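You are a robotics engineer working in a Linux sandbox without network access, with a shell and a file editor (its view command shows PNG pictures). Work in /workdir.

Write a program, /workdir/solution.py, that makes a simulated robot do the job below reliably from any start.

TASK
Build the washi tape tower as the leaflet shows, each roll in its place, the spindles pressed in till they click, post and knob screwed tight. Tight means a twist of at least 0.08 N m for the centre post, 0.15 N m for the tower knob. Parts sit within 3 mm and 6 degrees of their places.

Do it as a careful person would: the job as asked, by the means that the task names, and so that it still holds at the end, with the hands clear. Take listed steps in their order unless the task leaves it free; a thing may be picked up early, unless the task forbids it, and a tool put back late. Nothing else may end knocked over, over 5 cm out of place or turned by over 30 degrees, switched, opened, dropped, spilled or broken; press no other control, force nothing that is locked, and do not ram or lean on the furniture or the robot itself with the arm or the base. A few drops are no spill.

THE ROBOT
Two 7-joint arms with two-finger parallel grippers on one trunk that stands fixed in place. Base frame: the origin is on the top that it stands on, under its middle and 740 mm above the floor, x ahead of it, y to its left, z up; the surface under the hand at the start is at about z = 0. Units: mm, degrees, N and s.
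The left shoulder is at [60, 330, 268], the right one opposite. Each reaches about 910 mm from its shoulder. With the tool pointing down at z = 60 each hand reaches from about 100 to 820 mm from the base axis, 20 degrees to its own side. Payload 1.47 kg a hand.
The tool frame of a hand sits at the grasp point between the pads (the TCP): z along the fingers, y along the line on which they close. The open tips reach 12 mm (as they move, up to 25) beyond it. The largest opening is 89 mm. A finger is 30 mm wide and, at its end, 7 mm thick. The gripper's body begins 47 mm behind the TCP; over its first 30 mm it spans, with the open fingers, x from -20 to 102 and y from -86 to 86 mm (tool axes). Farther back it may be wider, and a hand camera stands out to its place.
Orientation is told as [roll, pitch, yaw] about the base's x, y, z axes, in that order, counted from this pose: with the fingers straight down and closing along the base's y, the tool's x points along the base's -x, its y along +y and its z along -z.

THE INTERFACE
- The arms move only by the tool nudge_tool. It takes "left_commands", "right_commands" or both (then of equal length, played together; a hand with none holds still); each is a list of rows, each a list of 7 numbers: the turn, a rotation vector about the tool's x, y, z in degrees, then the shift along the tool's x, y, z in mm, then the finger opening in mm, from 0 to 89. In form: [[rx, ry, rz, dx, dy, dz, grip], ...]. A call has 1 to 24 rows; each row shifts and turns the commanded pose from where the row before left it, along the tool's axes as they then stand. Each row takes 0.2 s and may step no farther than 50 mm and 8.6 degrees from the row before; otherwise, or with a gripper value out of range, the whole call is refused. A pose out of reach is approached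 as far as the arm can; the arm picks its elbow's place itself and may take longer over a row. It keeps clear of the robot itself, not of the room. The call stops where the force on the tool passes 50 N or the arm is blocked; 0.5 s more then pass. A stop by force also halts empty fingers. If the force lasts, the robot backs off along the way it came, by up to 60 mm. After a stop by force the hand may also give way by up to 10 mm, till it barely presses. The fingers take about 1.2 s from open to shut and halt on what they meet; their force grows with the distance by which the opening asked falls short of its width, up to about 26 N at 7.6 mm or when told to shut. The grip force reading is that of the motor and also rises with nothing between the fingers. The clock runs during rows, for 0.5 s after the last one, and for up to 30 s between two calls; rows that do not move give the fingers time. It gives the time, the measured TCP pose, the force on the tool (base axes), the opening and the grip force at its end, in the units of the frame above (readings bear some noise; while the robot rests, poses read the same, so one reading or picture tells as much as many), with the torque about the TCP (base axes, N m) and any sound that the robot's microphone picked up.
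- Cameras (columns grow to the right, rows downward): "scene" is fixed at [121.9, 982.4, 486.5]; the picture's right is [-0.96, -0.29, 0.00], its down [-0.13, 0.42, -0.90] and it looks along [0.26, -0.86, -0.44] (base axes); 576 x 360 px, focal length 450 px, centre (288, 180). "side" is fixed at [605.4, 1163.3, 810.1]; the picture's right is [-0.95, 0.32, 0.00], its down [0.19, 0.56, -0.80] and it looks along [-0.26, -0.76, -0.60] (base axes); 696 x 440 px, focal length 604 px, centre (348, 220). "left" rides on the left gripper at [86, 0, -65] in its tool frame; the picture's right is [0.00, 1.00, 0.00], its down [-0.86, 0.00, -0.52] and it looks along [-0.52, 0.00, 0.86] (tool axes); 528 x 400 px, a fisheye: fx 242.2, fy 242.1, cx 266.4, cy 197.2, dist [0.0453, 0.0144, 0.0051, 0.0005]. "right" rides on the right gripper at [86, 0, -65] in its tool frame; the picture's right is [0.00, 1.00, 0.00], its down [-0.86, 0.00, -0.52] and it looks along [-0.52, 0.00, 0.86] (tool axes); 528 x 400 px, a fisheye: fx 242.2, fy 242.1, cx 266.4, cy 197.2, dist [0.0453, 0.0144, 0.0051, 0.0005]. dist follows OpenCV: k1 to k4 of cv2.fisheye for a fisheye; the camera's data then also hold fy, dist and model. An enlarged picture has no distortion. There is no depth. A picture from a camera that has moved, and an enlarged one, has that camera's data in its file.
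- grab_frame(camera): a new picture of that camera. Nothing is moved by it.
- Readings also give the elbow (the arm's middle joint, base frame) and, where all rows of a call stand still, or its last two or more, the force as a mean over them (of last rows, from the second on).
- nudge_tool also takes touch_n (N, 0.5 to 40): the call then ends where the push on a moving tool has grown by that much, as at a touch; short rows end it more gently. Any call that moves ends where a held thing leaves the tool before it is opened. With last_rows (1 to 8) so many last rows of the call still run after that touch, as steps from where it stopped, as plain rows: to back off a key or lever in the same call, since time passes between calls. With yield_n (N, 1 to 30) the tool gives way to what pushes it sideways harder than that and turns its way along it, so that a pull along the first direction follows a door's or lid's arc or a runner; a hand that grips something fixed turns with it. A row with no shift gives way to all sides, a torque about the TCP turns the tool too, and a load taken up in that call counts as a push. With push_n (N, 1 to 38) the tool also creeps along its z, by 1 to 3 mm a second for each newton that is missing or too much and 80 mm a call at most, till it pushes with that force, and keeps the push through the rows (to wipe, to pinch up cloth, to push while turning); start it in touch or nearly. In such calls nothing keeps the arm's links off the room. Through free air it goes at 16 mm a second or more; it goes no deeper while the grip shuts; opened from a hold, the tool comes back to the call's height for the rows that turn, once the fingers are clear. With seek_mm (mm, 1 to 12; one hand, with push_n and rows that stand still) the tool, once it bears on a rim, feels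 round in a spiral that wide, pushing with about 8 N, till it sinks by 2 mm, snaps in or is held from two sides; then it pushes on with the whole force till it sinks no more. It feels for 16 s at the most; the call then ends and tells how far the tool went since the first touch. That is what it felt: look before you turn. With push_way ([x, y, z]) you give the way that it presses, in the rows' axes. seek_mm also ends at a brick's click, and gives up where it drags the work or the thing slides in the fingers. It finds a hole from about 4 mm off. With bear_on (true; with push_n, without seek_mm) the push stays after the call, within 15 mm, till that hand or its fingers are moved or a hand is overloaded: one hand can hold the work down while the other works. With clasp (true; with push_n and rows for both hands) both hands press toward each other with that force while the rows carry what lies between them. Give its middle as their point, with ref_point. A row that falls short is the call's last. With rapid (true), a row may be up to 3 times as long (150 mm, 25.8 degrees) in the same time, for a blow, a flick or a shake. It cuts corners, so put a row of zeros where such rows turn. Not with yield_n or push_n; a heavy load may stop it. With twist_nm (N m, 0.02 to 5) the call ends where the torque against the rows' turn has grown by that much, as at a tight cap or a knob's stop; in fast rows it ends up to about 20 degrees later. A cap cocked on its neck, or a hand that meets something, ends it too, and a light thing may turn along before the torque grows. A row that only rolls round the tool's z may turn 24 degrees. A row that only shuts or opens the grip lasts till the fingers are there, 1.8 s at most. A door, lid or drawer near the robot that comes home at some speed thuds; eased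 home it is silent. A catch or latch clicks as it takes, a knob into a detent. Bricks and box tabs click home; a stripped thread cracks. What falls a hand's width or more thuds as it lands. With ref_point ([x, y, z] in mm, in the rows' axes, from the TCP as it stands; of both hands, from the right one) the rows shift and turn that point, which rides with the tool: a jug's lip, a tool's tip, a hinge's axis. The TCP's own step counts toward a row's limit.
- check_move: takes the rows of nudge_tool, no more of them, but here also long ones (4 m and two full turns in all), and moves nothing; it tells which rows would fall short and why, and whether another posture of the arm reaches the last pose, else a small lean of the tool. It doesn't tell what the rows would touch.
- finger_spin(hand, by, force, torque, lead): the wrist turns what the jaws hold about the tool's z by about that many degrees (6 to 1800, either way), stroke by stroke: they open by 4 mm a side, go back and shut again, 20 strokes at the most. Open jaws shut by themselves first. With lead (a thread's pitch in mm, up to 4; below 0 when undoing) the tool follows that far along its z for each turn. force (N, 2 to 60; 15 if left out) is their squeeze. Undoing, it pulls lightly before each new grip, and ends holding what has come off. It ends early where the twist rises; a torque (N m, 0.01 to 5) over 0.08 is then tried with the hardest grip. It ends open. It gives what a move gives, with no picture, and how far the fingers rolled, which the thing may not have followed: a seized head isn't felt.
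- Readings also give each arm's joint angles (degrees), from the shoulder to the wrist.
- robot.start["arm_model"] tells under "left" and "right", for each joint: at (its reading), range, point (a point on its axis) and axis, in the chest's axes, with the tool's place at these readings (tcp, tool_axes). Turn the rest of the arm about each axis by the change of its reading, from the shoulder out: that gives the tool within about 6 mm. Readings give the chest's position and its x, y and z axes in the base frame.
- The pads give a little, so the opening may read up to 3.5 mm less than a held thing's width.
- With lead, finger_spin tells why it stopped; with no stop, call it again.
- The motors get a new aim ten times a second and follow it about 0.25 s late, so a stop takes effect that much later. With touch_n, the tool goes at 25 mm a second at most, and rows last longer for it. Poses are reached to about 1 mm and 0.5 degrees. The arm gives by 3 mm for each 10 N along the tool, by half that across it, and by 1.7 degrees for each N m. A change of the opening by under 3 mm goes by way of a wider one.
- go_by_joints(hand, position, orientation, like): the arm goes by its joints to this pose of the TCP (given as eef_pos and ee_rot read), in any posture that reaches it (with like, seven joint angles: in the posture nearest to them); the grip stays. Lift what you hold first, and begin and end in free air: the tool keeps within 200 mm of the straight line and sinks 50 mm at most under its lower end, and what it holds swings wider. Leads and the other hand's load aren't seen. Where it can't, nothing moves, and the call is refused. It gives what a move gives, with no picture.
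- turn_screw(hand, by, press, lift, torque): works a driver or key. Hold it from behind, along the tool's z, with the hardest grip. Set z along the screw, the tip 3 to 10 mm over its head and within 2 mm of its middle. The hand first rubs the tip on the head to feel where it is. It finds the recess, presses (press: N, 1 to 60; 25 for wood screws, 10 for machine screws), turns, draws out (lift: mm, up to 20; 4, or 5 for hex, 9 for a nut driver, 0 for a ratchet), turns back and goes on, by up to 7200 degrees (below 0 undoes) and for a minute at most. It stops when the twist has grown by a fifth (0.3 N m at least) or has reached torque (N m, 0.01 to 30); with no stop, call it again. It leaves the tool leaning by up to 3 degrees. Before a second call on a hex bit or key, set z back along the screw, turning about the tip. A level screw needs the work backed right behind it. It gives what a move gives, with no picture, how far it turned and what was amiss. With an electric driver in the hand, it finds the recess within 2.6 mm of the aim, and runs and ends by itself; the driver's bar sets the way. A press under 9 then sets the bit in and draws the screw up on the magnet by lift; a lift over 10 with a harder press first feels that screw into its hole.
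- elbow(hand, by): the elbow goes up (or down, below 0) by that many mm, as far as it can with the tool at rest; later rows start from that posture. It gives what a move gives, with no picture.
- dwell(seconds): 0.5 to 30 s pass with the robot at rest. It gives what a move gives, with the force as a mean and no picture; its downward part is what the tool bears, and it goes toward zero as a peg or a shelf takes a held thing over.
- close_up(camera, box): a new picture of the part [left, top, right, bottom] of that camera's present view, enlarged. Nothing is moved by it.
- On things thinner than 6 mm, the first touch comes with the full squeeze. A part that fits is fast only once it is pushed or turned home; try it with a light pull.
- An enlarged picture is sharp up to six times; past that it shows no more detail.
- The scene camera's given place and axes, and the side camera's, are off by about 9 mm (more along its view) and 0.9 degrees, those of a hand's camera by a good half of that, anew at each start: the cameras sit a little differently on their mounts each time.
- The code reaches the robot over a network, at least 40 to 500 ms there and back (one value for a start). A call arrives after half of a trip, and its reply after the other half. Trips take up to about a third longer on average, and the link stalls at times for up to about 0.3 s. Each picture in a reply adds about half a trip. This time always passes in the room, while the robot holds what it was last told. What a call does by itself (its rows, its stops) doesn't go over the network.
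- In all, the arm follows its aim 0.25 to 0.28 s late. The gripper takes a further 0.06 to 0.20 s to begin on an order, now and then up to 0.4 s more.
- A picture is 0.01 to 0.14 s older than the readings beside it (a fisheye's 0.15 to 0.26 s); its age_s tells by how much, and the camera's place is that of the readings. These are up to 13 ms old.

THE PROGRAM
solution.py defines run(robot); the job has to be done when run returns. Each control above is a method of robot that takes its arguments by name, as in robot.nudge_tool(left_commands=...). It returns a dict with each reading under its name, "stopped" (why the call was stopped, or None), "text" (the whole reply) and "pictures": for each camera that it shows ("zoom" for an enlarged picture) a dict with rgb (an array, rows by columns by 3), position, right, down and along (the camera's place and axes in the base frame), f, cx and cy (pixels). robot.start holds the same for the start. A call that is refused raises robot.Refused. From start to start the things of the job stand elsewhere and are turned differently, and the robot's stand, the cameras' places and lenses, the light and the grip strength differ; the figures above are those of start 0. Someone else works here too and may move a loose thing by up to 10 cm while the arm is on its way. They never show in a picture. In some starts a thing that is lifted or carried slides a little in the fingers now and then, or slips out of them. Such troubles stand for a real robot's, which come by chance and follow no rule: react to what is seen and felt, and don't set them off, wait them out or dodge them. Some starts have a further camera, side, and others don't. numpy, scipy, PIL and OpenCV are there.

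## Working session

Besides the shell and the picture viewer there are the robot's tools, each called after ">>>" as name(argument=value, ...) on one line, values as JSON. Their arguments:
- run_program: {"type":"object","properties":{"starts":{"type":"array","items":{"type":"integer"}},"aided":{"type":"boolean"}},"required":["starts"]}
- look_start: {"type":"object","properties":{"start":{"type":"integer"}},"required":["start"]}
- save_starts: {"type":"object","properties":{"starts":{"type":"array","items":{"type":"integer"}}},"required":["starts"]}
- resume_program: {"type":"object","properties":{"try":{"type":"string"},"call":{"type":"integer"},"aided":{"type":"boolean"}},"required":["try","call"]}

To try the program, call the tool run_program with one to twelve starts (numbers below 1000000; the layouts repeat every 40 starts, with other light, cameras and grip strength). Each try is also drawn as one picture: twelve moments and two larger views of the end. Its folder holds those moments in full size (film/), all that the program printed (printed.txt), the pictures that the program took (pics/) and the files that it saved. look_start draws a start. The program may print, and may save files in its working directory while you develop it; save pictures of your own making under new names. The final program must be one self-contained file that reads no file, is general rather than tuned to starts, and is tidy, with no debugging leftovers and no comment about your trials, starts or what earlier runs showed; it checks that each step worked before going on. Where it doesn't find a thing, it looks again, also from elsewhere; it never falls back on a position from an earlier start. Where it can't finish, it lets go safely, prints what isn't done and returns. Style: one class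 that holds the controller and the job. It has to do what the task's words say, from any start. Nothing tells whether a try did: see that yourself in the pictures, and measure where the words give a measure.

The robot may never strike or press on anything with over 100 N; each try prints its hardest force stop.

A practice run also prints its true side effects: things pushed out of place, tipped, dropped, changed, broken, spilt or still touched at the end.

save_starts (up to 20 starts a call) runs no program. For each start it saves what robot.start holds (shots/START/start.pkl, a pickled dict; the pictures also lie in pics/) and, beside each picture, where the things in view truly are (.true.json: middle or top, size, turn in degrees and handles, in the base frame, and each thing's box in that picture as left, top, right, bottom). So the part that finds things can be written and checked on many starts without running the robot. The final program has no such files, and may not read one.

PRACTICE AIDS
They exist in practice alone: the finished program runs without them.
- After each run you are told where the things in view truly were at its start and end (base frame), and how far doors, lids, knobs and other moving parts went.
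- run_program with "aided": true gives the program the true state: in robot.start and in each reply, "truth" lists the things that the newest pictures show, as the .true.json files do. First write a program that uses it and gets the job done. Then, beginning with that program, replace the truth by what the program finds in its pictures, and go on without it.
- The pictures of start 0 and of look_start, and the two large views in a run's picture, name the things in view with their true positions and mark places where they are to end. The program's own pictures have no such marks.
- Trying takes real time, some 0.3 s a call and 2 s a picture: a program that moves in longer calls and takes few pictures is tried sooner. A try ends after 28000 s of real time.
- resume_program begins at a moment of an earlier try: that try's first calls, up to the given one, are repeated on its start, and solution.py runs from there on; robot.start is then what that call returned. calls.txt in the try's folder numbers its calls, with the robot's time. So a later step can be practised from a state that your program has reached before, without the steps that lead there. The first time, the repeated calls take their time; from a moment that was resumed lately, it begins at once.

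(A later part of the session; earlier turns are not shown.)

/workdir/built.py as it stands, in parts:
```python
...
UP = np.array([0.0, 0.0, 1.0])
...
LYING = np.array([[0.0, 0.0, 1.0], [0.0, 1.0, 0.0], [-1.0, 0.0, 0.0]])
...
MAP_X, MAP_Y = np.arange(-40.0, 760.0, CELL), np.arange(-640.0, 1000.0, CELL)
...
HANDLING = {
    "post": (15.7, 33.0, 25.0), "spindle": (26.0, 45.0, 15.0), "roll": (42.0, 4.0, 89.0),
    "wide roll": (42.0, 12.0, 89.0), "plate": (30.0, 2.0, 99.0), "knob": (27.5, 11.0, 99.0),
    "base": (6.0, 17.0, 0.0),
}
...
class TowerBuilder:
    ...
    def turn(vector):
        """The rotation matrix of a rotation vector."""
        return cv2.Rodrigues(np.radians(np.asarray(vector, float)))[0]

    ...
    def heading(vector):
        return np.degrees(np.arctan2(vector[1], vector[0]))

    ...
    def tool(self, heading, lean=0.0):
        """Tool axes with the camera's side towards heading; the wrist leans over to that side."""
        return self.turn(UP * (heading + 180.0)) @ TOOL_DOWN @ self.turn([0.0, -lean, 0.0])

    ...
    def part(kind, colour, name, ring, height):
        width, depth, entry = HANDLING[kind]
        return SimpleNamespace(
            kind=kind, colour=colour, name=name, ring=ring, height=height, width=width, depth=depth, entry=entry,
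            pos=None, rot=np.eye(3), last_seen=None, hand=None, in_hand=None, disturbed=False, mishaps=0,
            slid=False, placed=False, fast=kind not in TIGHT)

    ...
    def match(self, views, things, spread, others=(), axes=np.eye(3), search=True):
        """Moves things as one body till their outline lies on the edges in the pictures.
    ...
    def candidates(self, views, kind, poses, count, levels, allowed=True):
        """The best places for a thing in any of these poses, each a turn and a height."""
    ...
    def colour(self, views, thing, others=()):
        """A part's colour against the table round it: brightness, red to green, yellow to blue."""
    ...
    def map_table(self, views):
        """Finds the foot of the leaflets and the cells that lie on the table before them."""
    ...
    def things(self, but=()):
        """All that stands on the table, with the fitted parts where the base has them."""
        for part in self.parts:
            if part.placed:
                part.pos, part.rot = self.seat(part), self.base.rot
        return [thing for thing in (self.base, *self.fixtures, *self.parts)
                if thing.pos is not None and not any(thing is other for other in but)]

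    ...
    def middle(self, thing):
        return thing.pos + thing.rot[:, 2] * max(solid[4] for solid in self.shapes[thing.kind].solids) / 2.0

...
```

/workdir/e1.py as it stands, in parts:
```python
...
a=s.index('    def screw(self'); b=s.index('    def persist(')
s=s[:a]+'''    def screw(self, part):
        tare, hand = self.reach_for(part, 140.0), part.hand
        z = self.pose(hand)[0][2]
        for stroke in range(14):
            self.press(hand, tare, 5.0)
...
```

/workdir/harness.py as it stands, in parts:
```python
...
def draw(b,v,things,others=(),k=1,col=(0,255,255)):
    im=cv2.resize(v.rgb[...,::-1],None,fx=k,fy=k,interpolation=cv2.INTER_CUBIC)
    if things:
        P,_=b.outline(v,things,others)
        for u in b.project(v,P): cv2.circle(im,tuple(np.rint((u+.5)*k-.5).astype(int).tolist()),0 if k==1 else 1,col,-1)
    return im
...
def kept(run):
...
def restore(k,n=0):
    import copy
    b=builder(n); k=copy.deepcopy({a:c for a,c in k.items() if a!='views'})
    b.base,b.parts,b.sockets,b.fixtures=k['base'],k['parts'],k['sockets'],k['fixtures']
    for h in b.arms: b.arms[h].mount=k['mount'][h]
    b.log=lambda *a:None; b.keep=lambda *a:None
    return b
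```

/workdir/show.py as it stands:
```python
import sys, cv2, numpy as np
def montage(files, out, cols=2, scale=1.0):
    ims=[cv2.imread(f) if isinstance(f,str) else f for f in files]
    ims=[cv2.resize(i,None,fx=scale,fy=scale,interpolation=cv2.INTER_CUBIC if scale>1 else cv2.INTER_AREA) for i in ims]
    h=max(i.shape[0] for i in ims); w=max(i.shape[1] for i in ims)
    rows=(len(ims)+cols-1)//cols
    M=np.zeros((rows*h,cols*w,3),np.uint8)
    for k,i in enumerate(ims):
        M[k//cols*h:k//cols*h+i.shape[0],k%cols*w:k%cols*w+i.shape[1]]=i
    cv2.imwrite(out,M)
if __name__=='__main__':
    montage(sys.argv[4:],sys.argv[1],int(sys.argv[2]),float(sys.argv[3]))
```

```bash
cd /workdir && tail -22 runs/023_start11/log.txt | cut -c1-330; python3 - <<'E'
from harness import *
for run in ('023_start11','023_start8','020_start5'):
    print(run,[(k['tag'],round(k['time']),len(k['views'])) for k in kept(run)])
E
awk '$1>=640' runs/020_start5/log.txt | grep -v "^[0-9]*       " | cut -c1-200 | head -60
```

```text
93   found red roll [333.17 383.63 0.00] [0.00 0.00 1.00] 1.293 [-0.33 0.40 0.09] 0.415
93   found blue roll [446.52 320.02 0.00] [0.00 0.00 1.00] 1.293 [-0.24 -0.26 -0.66] 1.002
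93   found green roll [230.04 375.03 0.00] [0.00 0.00 1.00] 1.279 [-0.32 -0.30 -0.01] 0.376
93   found black roll [173.62 274.22 0.00] [0.00 0.00 1.00] 1.255 [-0.72 -0.04 -0.15] 0.555
93   found brown roll [378.34 318.20 0.00] [0.00 0.00 1.00] 1.250 [-0.40 0.09 0.07] 0.519
93   found knob [157.59 -103.50 0.00] [0.00 0.00 1.00] 1.182 [-0.59 0.09 0.00] 0.369
93   found plate [310.98 -264.48 0.00] [0.00 0.00 1.00] 1.113 [-0.47 0.06 -0.08] 0.956
93   found centre post [405.97 -87.47 4.00] [0.00 0.00 1.00] 1.112 [-0.48 0.19 0.59] 0.518
93   found spindle in the brown ring [477.75 -231.84 0.00] [0.00 0.00 1.00] 1.111 [-0.50 0.10 0.21] 0.048
93   found spindle in the green ring [258.51 -70.14 0.00] [0.00 0.00 1.00] 1.095 [-0.64 0.13 0.26] 1.038
93   found spindle in the red ring [477.57 -66.93 0.00] [0.00 0.00 1.00] 0.963 [-0.37 0.10 0.16] 0.815
93 plan centre post left lean 0.000 heading -30.000 21.360
124 pick centre post [405.60 -87.68 3.97] [-0.37 -0.21 -0.03] q 0.685
131 gripped 16.100 27.900 [0.07 0.00 57.70]
134 TROUBLE centre post the left arm was stopped: stopped in row 7 (left hand): the held thing left the tool; the commanded pose is now the measured one [419.30 -51.20 190.10] 0.000 0
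156   found spindle in the red ring [477.29 -67.09 0.00] [0.00 0.00 1.00] 0.971 [-0.46 0.11 0.19] 0.339
156   found centre post [477.80 -205.21 7.85] [-0.91 -0.42 0.00] 0.792 [-0.55 0.10 0.28] 3.793
156 TROUBLE centre post no hand gets at it [428.10 -22.80 250.30] 88.200 0
191   found spindle in the brown ring [476.73 -232.00 0.00] [0.00 0.00 1.00] 1.088 [-0.51 0.12 0.22] 0.332
191   found centre post [477.71 -205.52 7.85] [-0.91 -0.42 0.00] 0.850 [-0.57 0.08 0.43] 2.490
191   found spindle in the red ring [477.76 -66.23 0.00] [0.00 0.00 1.00] 0.806 [-0.35 0.07 0.14] 1.207
191 TROUBLE centre post no hand gets at it [473.90 -159.10 250.20] 88.200 0
023_start11 [('survey', 93, 10), ('pick', 124, 1), ('seek', 156, 3), ('seek', 191, 3)]
023_start8 [('survey', 117, 10), ('pick', 150, 1), ('present', 166, 1), ('present', 170, 1), ('inspect', 204, 1), ('inspect', 216, 1), ('inspect', 222, 1), ('inspect', 227, 1), ('seek', 255, 3), ('inspect', 255, 1), ('inspect', 275, 1), ('inspect', 281, 1), ('inspect', 287, 1), ('survey', 354, 10), ('survey', 433, 18), ('survey', 521, 28)]
020_start5 [('survey', 108, 10), ('pick', 146, 1), ('present', 159, 1), ('contact', 165, 1), ('contact', 172, 1), ('contact', 182, 1), ('contact', 236, 1), ('contact', 297, 1), ('contact', 356, 1), ('inspect', 386, 1), ('inspect', 558, 1), ('inspect', 562, 1), ('inspect', 600, 1), ('inspect', 628, 1), ('pick', 636, 1), ('seek', 672, 3), ('inspect', 672, 1), ('inspect', 711, 1), ('inspect', 716, 1), ('inspect', 722, 1), ('survey', 782, 10), ('pick', 819, 1), ('present', 833, 1), ('inspect', 856, 1), ('pick', 862, 1), ('present', 877, 1), ('inspect', 903, 1), ('pick', 909, 1), ('seek', 933, 3), ('survey', 1012, 10), ('survey', 1094, 20), ('survey', 1170, 29)]
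645 gripped 25.900 27.900 [-1.14 0.00 70.29]
649 HEARD nudge_tool thud
649 TROUBLE spindle in the brown ring the left arm was stopped: stopped in row 13 (left hand): the held thing left the tool; the commanded pose is now the measured one [443.50 230.20 190.10] 0.000 Fal
672   found knob [423.40 81.41 0.00] [0.00 0.00 1.00] 1.232 [-0.60 0.10 0.07] 0.513
672   tower [391.24 238.32 -0.06] [0.17 -0.18 -0.16] 0 -1.325 q 0.735
672 inspect spindle in the brown ring [0.11 -0.10 3.14] q 0.165
711   tower [391.35 237.97 0.02] [0.11 -0.35 0.08] 0 -1.321 q 0.738
711 inspect spindle in the brown ring [-0.00 0.08 1.78] q 0.172
716   tower [391.36 238.46 0.04] [0.01 0.49 0.02] 0 -1.323 q 0.697
716 inspect spindle in the brown ring [-0.08 0.02 2.56] q 0.147
722   tower [391.09 238.30 -0.15] [-0.27 -0.17 -0.19] 0 -1.343 q 0.740
722 inspect spindle in the brown ring [0.13 -0.09 2.26] q 0.176
730 base [391.21 238.23 -0.11] 0.521 0.775 [0.28 0.72 -0.31]
782   found cream roll [315.27 551.85 0.00] [0.00 0.00 1.00] 1.422 [0.22 -0.11 -0.16] 0.268
782   found teal roll [253.52 215.91 0.00] [0.00 0.00 1.00] 1.375 [-0.23 -0.46 -0.40] 0.159
782   found yellow roll [254.22 484.40 0.00] [0.00 0.00 1.00] 1.362 [-0.03 -0.03 0.37] 0.598
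782   found pink roll [355.80 476.36 0.00] [0.00 0.00 1.00] 1.344 [0.07 0.16 -0.20] 0.464
782   found blue roll [449.76 417.61 0.00] [0.00 0.00 1.00] 1.327 [-0.31 -0.27 -0.63] 0.869
782   found purple roll [241.68 380.45 0.00] [0.00 0.00 1.00] 1.318 [-0.21 0.06 -0.52] 0.432
782   found orange roll [250.16 309.80 0.00] [0.00 0.00 1.00] 1.312 [-0.14 0.23 0.35] 0.545
782   found red roll [315.84 393.80 0.00] [0.00 0.00 1.00] 1.292 [-0.38 0.47 0.11] 0.904
782   found brown roll [133.59 474.02 0.00] [0.00 0.00 1.00] 1.292 [-0.42 0.08 0.01] 0.226
782   found knob [423.74 81.87 0.00] [0.00 0.00 1.00] 1.245 [-0.54 0.06 0.02] 0.596
782   found plate [138.52 -31.15 0.00] [0.00 0.00 1.00] 1.241 [-0.48 0.06 -0.08] 0.948
782   found green roll [403.95 552.51 0.00] [0.00 0.00 1.00] 1.236 [-0.32 -0.35 0.00] 0.562
782   found black roll [529.26 519.21 0.00] [0.00 0.00 1.00] 1.192 [-0.69 -0.09 -0.22] 1.386
782   found spindle in the brown ring [177.79 327.48 0.00] [0.00 0.00 1.00] 1.020 [-0.41 0.11 0.23] 0.530
782   found spindle in the green ring [280.99 -34.21 0.00] [0.00 0.00 1.00] 0.980 [-0.62 0.14 0.25] 0.984
782 plan spindle in the brown ring left lean 25.000 heading -0.000 5.444
819 pick spindle in the brown ring [178.19 327.63 -0.04] [0.41 0.15 -0.04] q 0.522
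826 gripped 26.000 27.500 [25.28 -0.00 68.65]
833      try [-0.03 0.31 -0.01] [-0.25 0.55 0.00] 0.602
833      try [0.31 0.32 -0.05] [-0.21 1.85 -0.00] 0.606
833      try [0.64 0.36 -0.02] [-0.09 3.48 -0.01] 0.564
833   tower [391.14 238.33 -0.04] [-0.06 0.10 -0.04] 0 -1.253 q 0.709
844      press [443.80 235.30 84.50] [-0.26 -0.25 0.24]
845      press [443.60 235.30 83.40] [-0.64 -0.63 -0.20]
846      press [443.70 235.50 81.30] [0.04 -0.25 0.00]
848      press [443.90 235.10 79.90] [-0.66 0.18 2.26]
849 HEARD nudge_tool snap
849      press [443.40 235.30 78.90] [-0.71 -0.05 2.62]
850      press [443.40 235.30 78.90] [-1.95 0.36 3.64]
850      press [443.40 235.30 78.90] [-1.95 0.36 3.64]
852      press [443.30 235.30 78.90] [-0.22 -0.46 0.83]
852 seated [-0.37 0.17 0.13] True False
856   tower [391.88 238.62 -0.15] [0.74 0.29 -0.11] 0 -1.248 q 0.686
856 inspect spindle in the brown ring [-0.16 0.06 0.05] q 0.547
856 plan spindle in the green ring left lean 0.000 heading -60.000 21.961
862 pick spindle in the green ring [280.97 -33.73 -0.08] [-0.02 0.48 -0.08] q 0.563
869 gripped 25.500 28.300 [-0.44 -0.00 70.40]
877      try [-0.04 -0.70 0.02] [-0.28 -0.17 0.00] 0.532
877      try [-0.68 -0.58 1.64] [-0.13 1.05 0.00] 0.566
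877      try [-0.63 -0.58 1.72] [-0.14 1.17 0.00] 0.562
877   tower [391.59 238.45 0.01] [-0.29 -0.17 0.16] 0 -1.341 q 0.680
888      press [369.20 200.40 82.80] [-2.24 -1.65 3.91]
888      press [369.20 200.40 82.80] [-2.24 -1.65 3.91]
889      press [369.70 199.90 81.30] [-0.99 -0.09 0.11]
890      press [370.10 199.80 78.50] [-0.88 -0.25 0.78]
892 HEARD nudge_tool snap
892      press [369.60 199.60 76.60] [-1.24 -0.77 1.00]
```

```bash
cd /workdir && cat > t15.py <<'E'
from harness import *
ims=[]
for run,i in (('023_start11',0),('023_start8',0),('020_start5',0)):
    k=[k for k in kept(run) if k['tag']=='seek'][i]
    ims.append(np.hstack([v.rgb[...,::-1] for v in k['views']]))
cv2.imwrite('v/a.png',np.vstack(ims))
E
python3 t15.py; cat runs/020_start5/printed.txt | head; ls runs/020_start5/film | head -20
```

```text
spindle in the brown ring: the left arm was stopped: stopped in row 13 (left hand): the held thing left the tool; the commanded pose is now the measured one
spindle in the red ring: it is not where it was seen
Traceback (most recent call last):
  File "solution.py", line 1614, in run
    builder.persist(builder.fit, part)
    ~~~~~~~~~~~~~~~^^^^^^^^^^^^^^^^^^^
00_0s.png
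01_40s.png
02_75s.png
03_103s.png
04_182s.png
05_256s.png
06_355s.png
07_492s.png
08_703s.png
09_823s.png
10_963s.png
11_1170s.png
```

View /workdir/v/a.png

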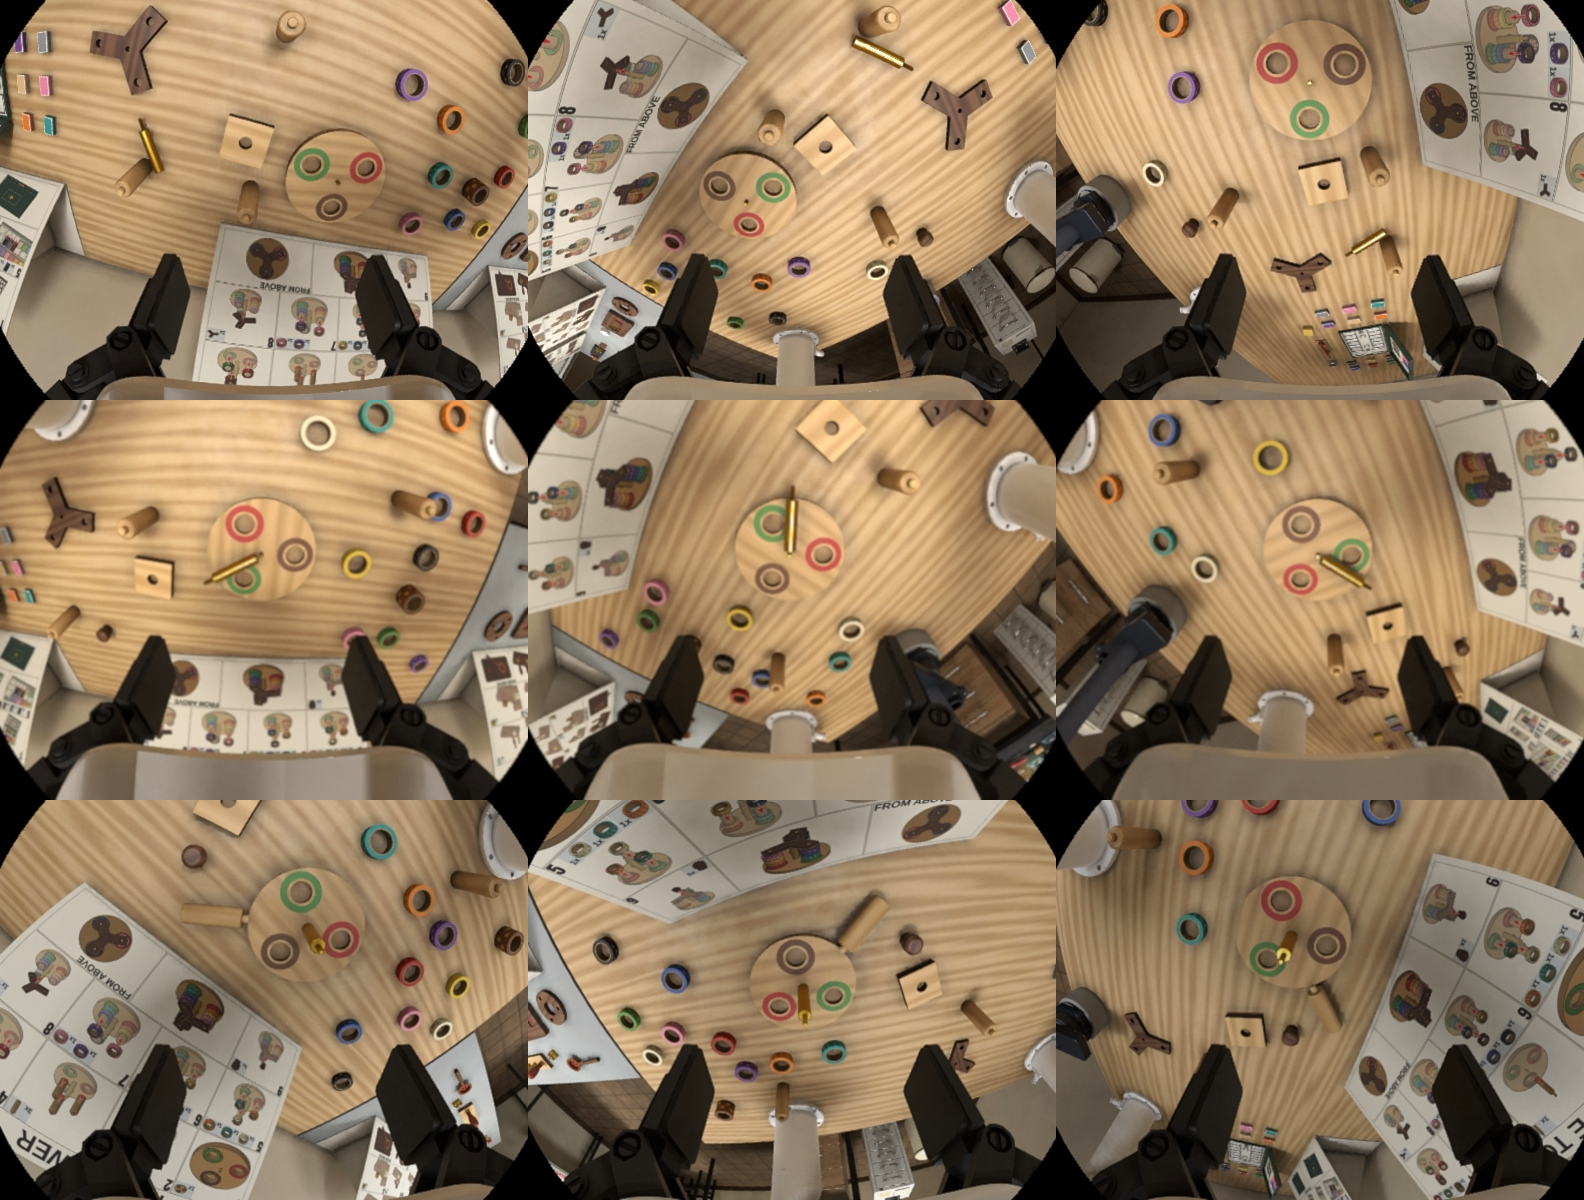

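```bash
cd /workdir && cat > t16.py <<'E'
from harness import *
from built import *
ims=[]
for run,pi in (('023_start11',0),('023_start8',0),('020_start5',1)):
    K=kept(run); k=[k for k in K if k['tag']=='seek'][0]
    b=restore(k); views=k['views']; part=b.parts[pi]
    b.map_table([kk for kk in K if kk['tag']=='survey'][0]['views'])
    others=b.things(but=[part]); levels={}
    t=time.time(); res=[]
    for kind in (part.kind,'spindle' if pi==0 else 'post','knob','roll','wide roll'):
      res=[]
      for z in (0,15):
        poses=[(b.turn(UP*a)@LYING,HANDLING[kind][0]/2+z) for a in range(0,360,10)]
        allowed=(b.bare>0.35)&(np.hypot(MAP_X[None]-part.last_seen[0],MAP_Y[:,None]-part.last_seen[1])<300)
        for th in b.candidates(views,kind,poses,6,levels,allowed):
            q0=b.match(views,[th],[1.5,1.5,0,0,0,3],others)
            axes=b.tool(b.heading(th.rot[:,2]))
            q=b.match(views,[th],[1.5,1.5,3,0,4,2],others,axes)
            res.append((q+th.score,th.score,q0,q,z,b.middle(th).round(1),th.rot[:,2].round(2),b.colour(views,th,others).round(2),th))
      res.sort(key=lambda r:-r[0])
      print(run,kind,time.time()-t)
      for r in res[:6 if kind==part.kind else 2]: print('  ',*[f'{x:.2f}' for x in r[:4]],*r[4:8])
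      if kind==part.kind: ims.append(np.hstack([draw(b,v,[res[0][-1]],others) for v in views]))
cv2.imwrite('v/a.png',np.vstack(ims))
E
python3 t16.py
```

```text
023_start11 post 15.963628768920898
   1.11 0.34 0.76 0.78 0 [ 439.8 -224.     5.6] [-0.91 -0.42 -0.01] [-0.49  0.07  0.28]
   0.95 0.20 0.68 0.76 0 [ 440.2 -226.1    3.3] [-0.94 -0.34  0.07] [-0.42  0.05  0.28]
   0.90 0.25 0.65 0.65 0 [ 455.9 -216.5    5.7] [ 0.91  0.41 -0.03] [-0.59  0.09  0.34]
   0.89 0.21 0.64 0.68 0 [ 298.5 -248.9    4.2] [ 0.8  -0.6   0.04] [-0.51  0.03 -0.12]
   0.82 0.18 0.57 0.65 15 [ 441.7 -218.3   13.9] [-0.94 -0.34 -0.03] [-0.37  0.05  0.24]
   0.76 0.19 0.57 0.57 15 [ 460.5 -213.4   16.1] [ 0.98  0.18 -0.05] [-0.54  0.04  0.41]
023_start11 spindle 53.85824751853943
   0.94 0.33 0.60 0.61 0 [ 466.4 -245.1   10.3] [-0.49  0.86 -0.11] [-0.1   0.01 -0.01]
   0.91 0.29 0.56 0.62 15 [ 464.8 -239.3   20.6] [-0.44  0.89 -0.13] [-0.15 -0.03  0.01]
023_start11 knob 74.9703803062439
   0.94 0.36 0.54 0.58 15 [ 447.  -212.4   24.5] [ 0.54 -0.83  0.1 ] [-0.14 -0.02 -0.01]
   0.94 0.34 0.53 0.59 15 [ 448.9 -207.9   20.6] [-0.42  0.9  -0.13] [-0.25  0.05  0.01]
023_start11 roll 105.23135995864868
   1.16 0.49 0.62 0.67 0 [ 447.3 -218.    19.2] [-0.4   0.9  -0.17] [-0.37  0.06  0.12]
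   1.15 0.47 0.49 0.67 0 [ 441.3 -207.    29. ] [ 0.41 -0.9   0.16] [-0.33  0.05  0.08]
023_start11 wide roll 133.912118434906
   1.05 0.39 0.62 0.66 0 [ 446.  -232.2   15.1] [-0.41  0.9  -0.16] [-0.44  0.06  0.41]
   0.95 0.36 0.54 0.58 0 [ 305.4 -301.6   17.2] [-1.    0.08 -0.03] [-0.41  0.05 -0.04]
023_start8 post 15.479851484298706
   0.95 0.23 0.70 0.72 15 [319.1 -84.1  21.4] [ 0.49 -0.87 -0.02] [9. 9. 9.]
   0.75 0.19 0.59 0.57 0 [307.  -59.    7.6] [-0.63  0.77  0.03] [-0.29  0.01  0.22]
   0.66 0.20 0.45 0.45 15 [327.  -33.8  15.5] [-0.89 -0.45 -0.05] [0.18 0.01 0.02]
   0.66 0.21 0.57 0.44 0 [314.2 -67.3  11.2] [-0.51  0.86  0.06] [-0.35  0.02  0.19]
   0.64 0.19 0.47 0.45 15 [294.9 149.8  19.1] [-0.18  0.98 -0.02] [-0.09  0.03  0.04]
   0.62 0.20 0.46 0.42 15 [281.5 -80.9  13.5] [ 0.93  0.36 -0.1 ] [-0.03  0.04  0.04]
023_start8 spindle 56.81602430343628
   0.91 0.35 0.53 0.56 0 [339.8 -56.5  10.8] [-0.82 -0.57  0.02] [-0.16  0.03  0.  ]
   0.88 0.38 0.47 0.50 0 [278.  -87.   18.2] [0.86 0.51 0.  ] [-0.04  0.03  0.02]
023_start8 knob 79.8401267528534
   0.99 0.41 0.58 0.59 0 [305.2 -66.8  12.2] [ 0.86  0.51 -0.06] [9. 9. 9.]
   0.93 0.34 0.58 0.60 0 [323.6 -84.4  12.7] [-0.86 -0.49 -0.12] [-0.01 -0.    0.09]
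023_start8 roll 113.9175295829773
   1.18 0.53 0.56 0.65 0 [316.1 -80.6  10.2] [ 0.86  0.51 -0.1 ] [-0.6   0.13  0.59]
   1.17 0.55 0.63 0.63 0 [321.8 -86.   20.6] [-0.88 -0.47 -0.07] [-0.47  0.01  0.26]
023_start8 wide roll 146.85183906555176
   1.07 0.45 0.64 0.62 0 [331.5 -65.4  12.4] [-0.86 -0.48 -0.16] [-0.1  -0.23  0.02]
   1.02 0.42 0.60 0.60 0 [337.  -77.6  11.2] [-0.88 -0.47 -0.07] [-0.13  0.01  0.24]
020_start5 spindle 45.72588753700256
   1.01 0.30 0.59 0.70 0 [379.7 209.5   2.1] [-0.88 -0.46 -0.06] [9. 9. 9.]
   0.96 0.29 0.57 0.67 0 [392.2 217.7   6.7] [ 0.86  0.5  -0.05] [-0.23 -0.06  0.08]
   0.90 0.29 0.56 0.61 0 [360.8 217.1   9.6] [-0.14 -0.99 -0.03] [9. 9. 9.]
   0.88 0.29 0.57 0.59 0 [426.4 235.8  10.7] [ 1.   -0.01 -0.07] [9. 9. 9.]
   0.87 0.29 0.58 0.58 0 [421.1 241.   12.3] [ 0.86 -0.5  -0.04] [9. 9. 9.]
   0.82 0.26 0.48 0.56 15 [425.6 238.2  15.6] [ 0.97 -0.17 -0.15] [9. 9. 9.]
020_start5 post 59.734023332595825
   0.92 0.19 0.75 0.73 0 [415.5 217.3   8.8] [-0.77  0.64  0.03] [0.06 0.   0.01]
   0.91 0.19 0.72 0.72 0 [398.  269.    9.3] [-0.19 -0.98  0.02] [-0.04  0.07  0.05]
020_start5 knob 79.24394059181213
   0.83 0.36 0.47 0.47 0 [535.3  64.7  11.6] [ 1.    0.08 -0.04] [ 0.19 -0.13 -0.26]
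   0.82 0.37 0.42 0.45 0 [465.  149.1  10. ] [-0.78 -0.6   0.19] [0.06 0.03 0.08]
020_start5 roll 106.37470054626465
   1.02 0.43 0.59 0.60 15 [537.2 213.1  34.5] [ 1. -0.  0.] [-0.07 -0.09 -0.13]
   1.01 0.42 0.55 0.58 0 [538.  198.9  29.5] [ 0.99  0.12 -0.02] [-0.08 -0.09 -0.12]
020_start5 wide roll 132.65678548812866
   0.93 0.40 0.50 0.53 0 [456.9 155.9  22.6] [0.76 0.64 0.11] [-0.48  0.05  0.07]
   0.92 0.37 0.55 0.55 15 [529.8 209.5  40.5] [ 1.    0.03 -0.02] [-0.16  0.01 -0.07]
```

```bash
cd /workdir && python3 t9.py
```

```text
(no output)
```

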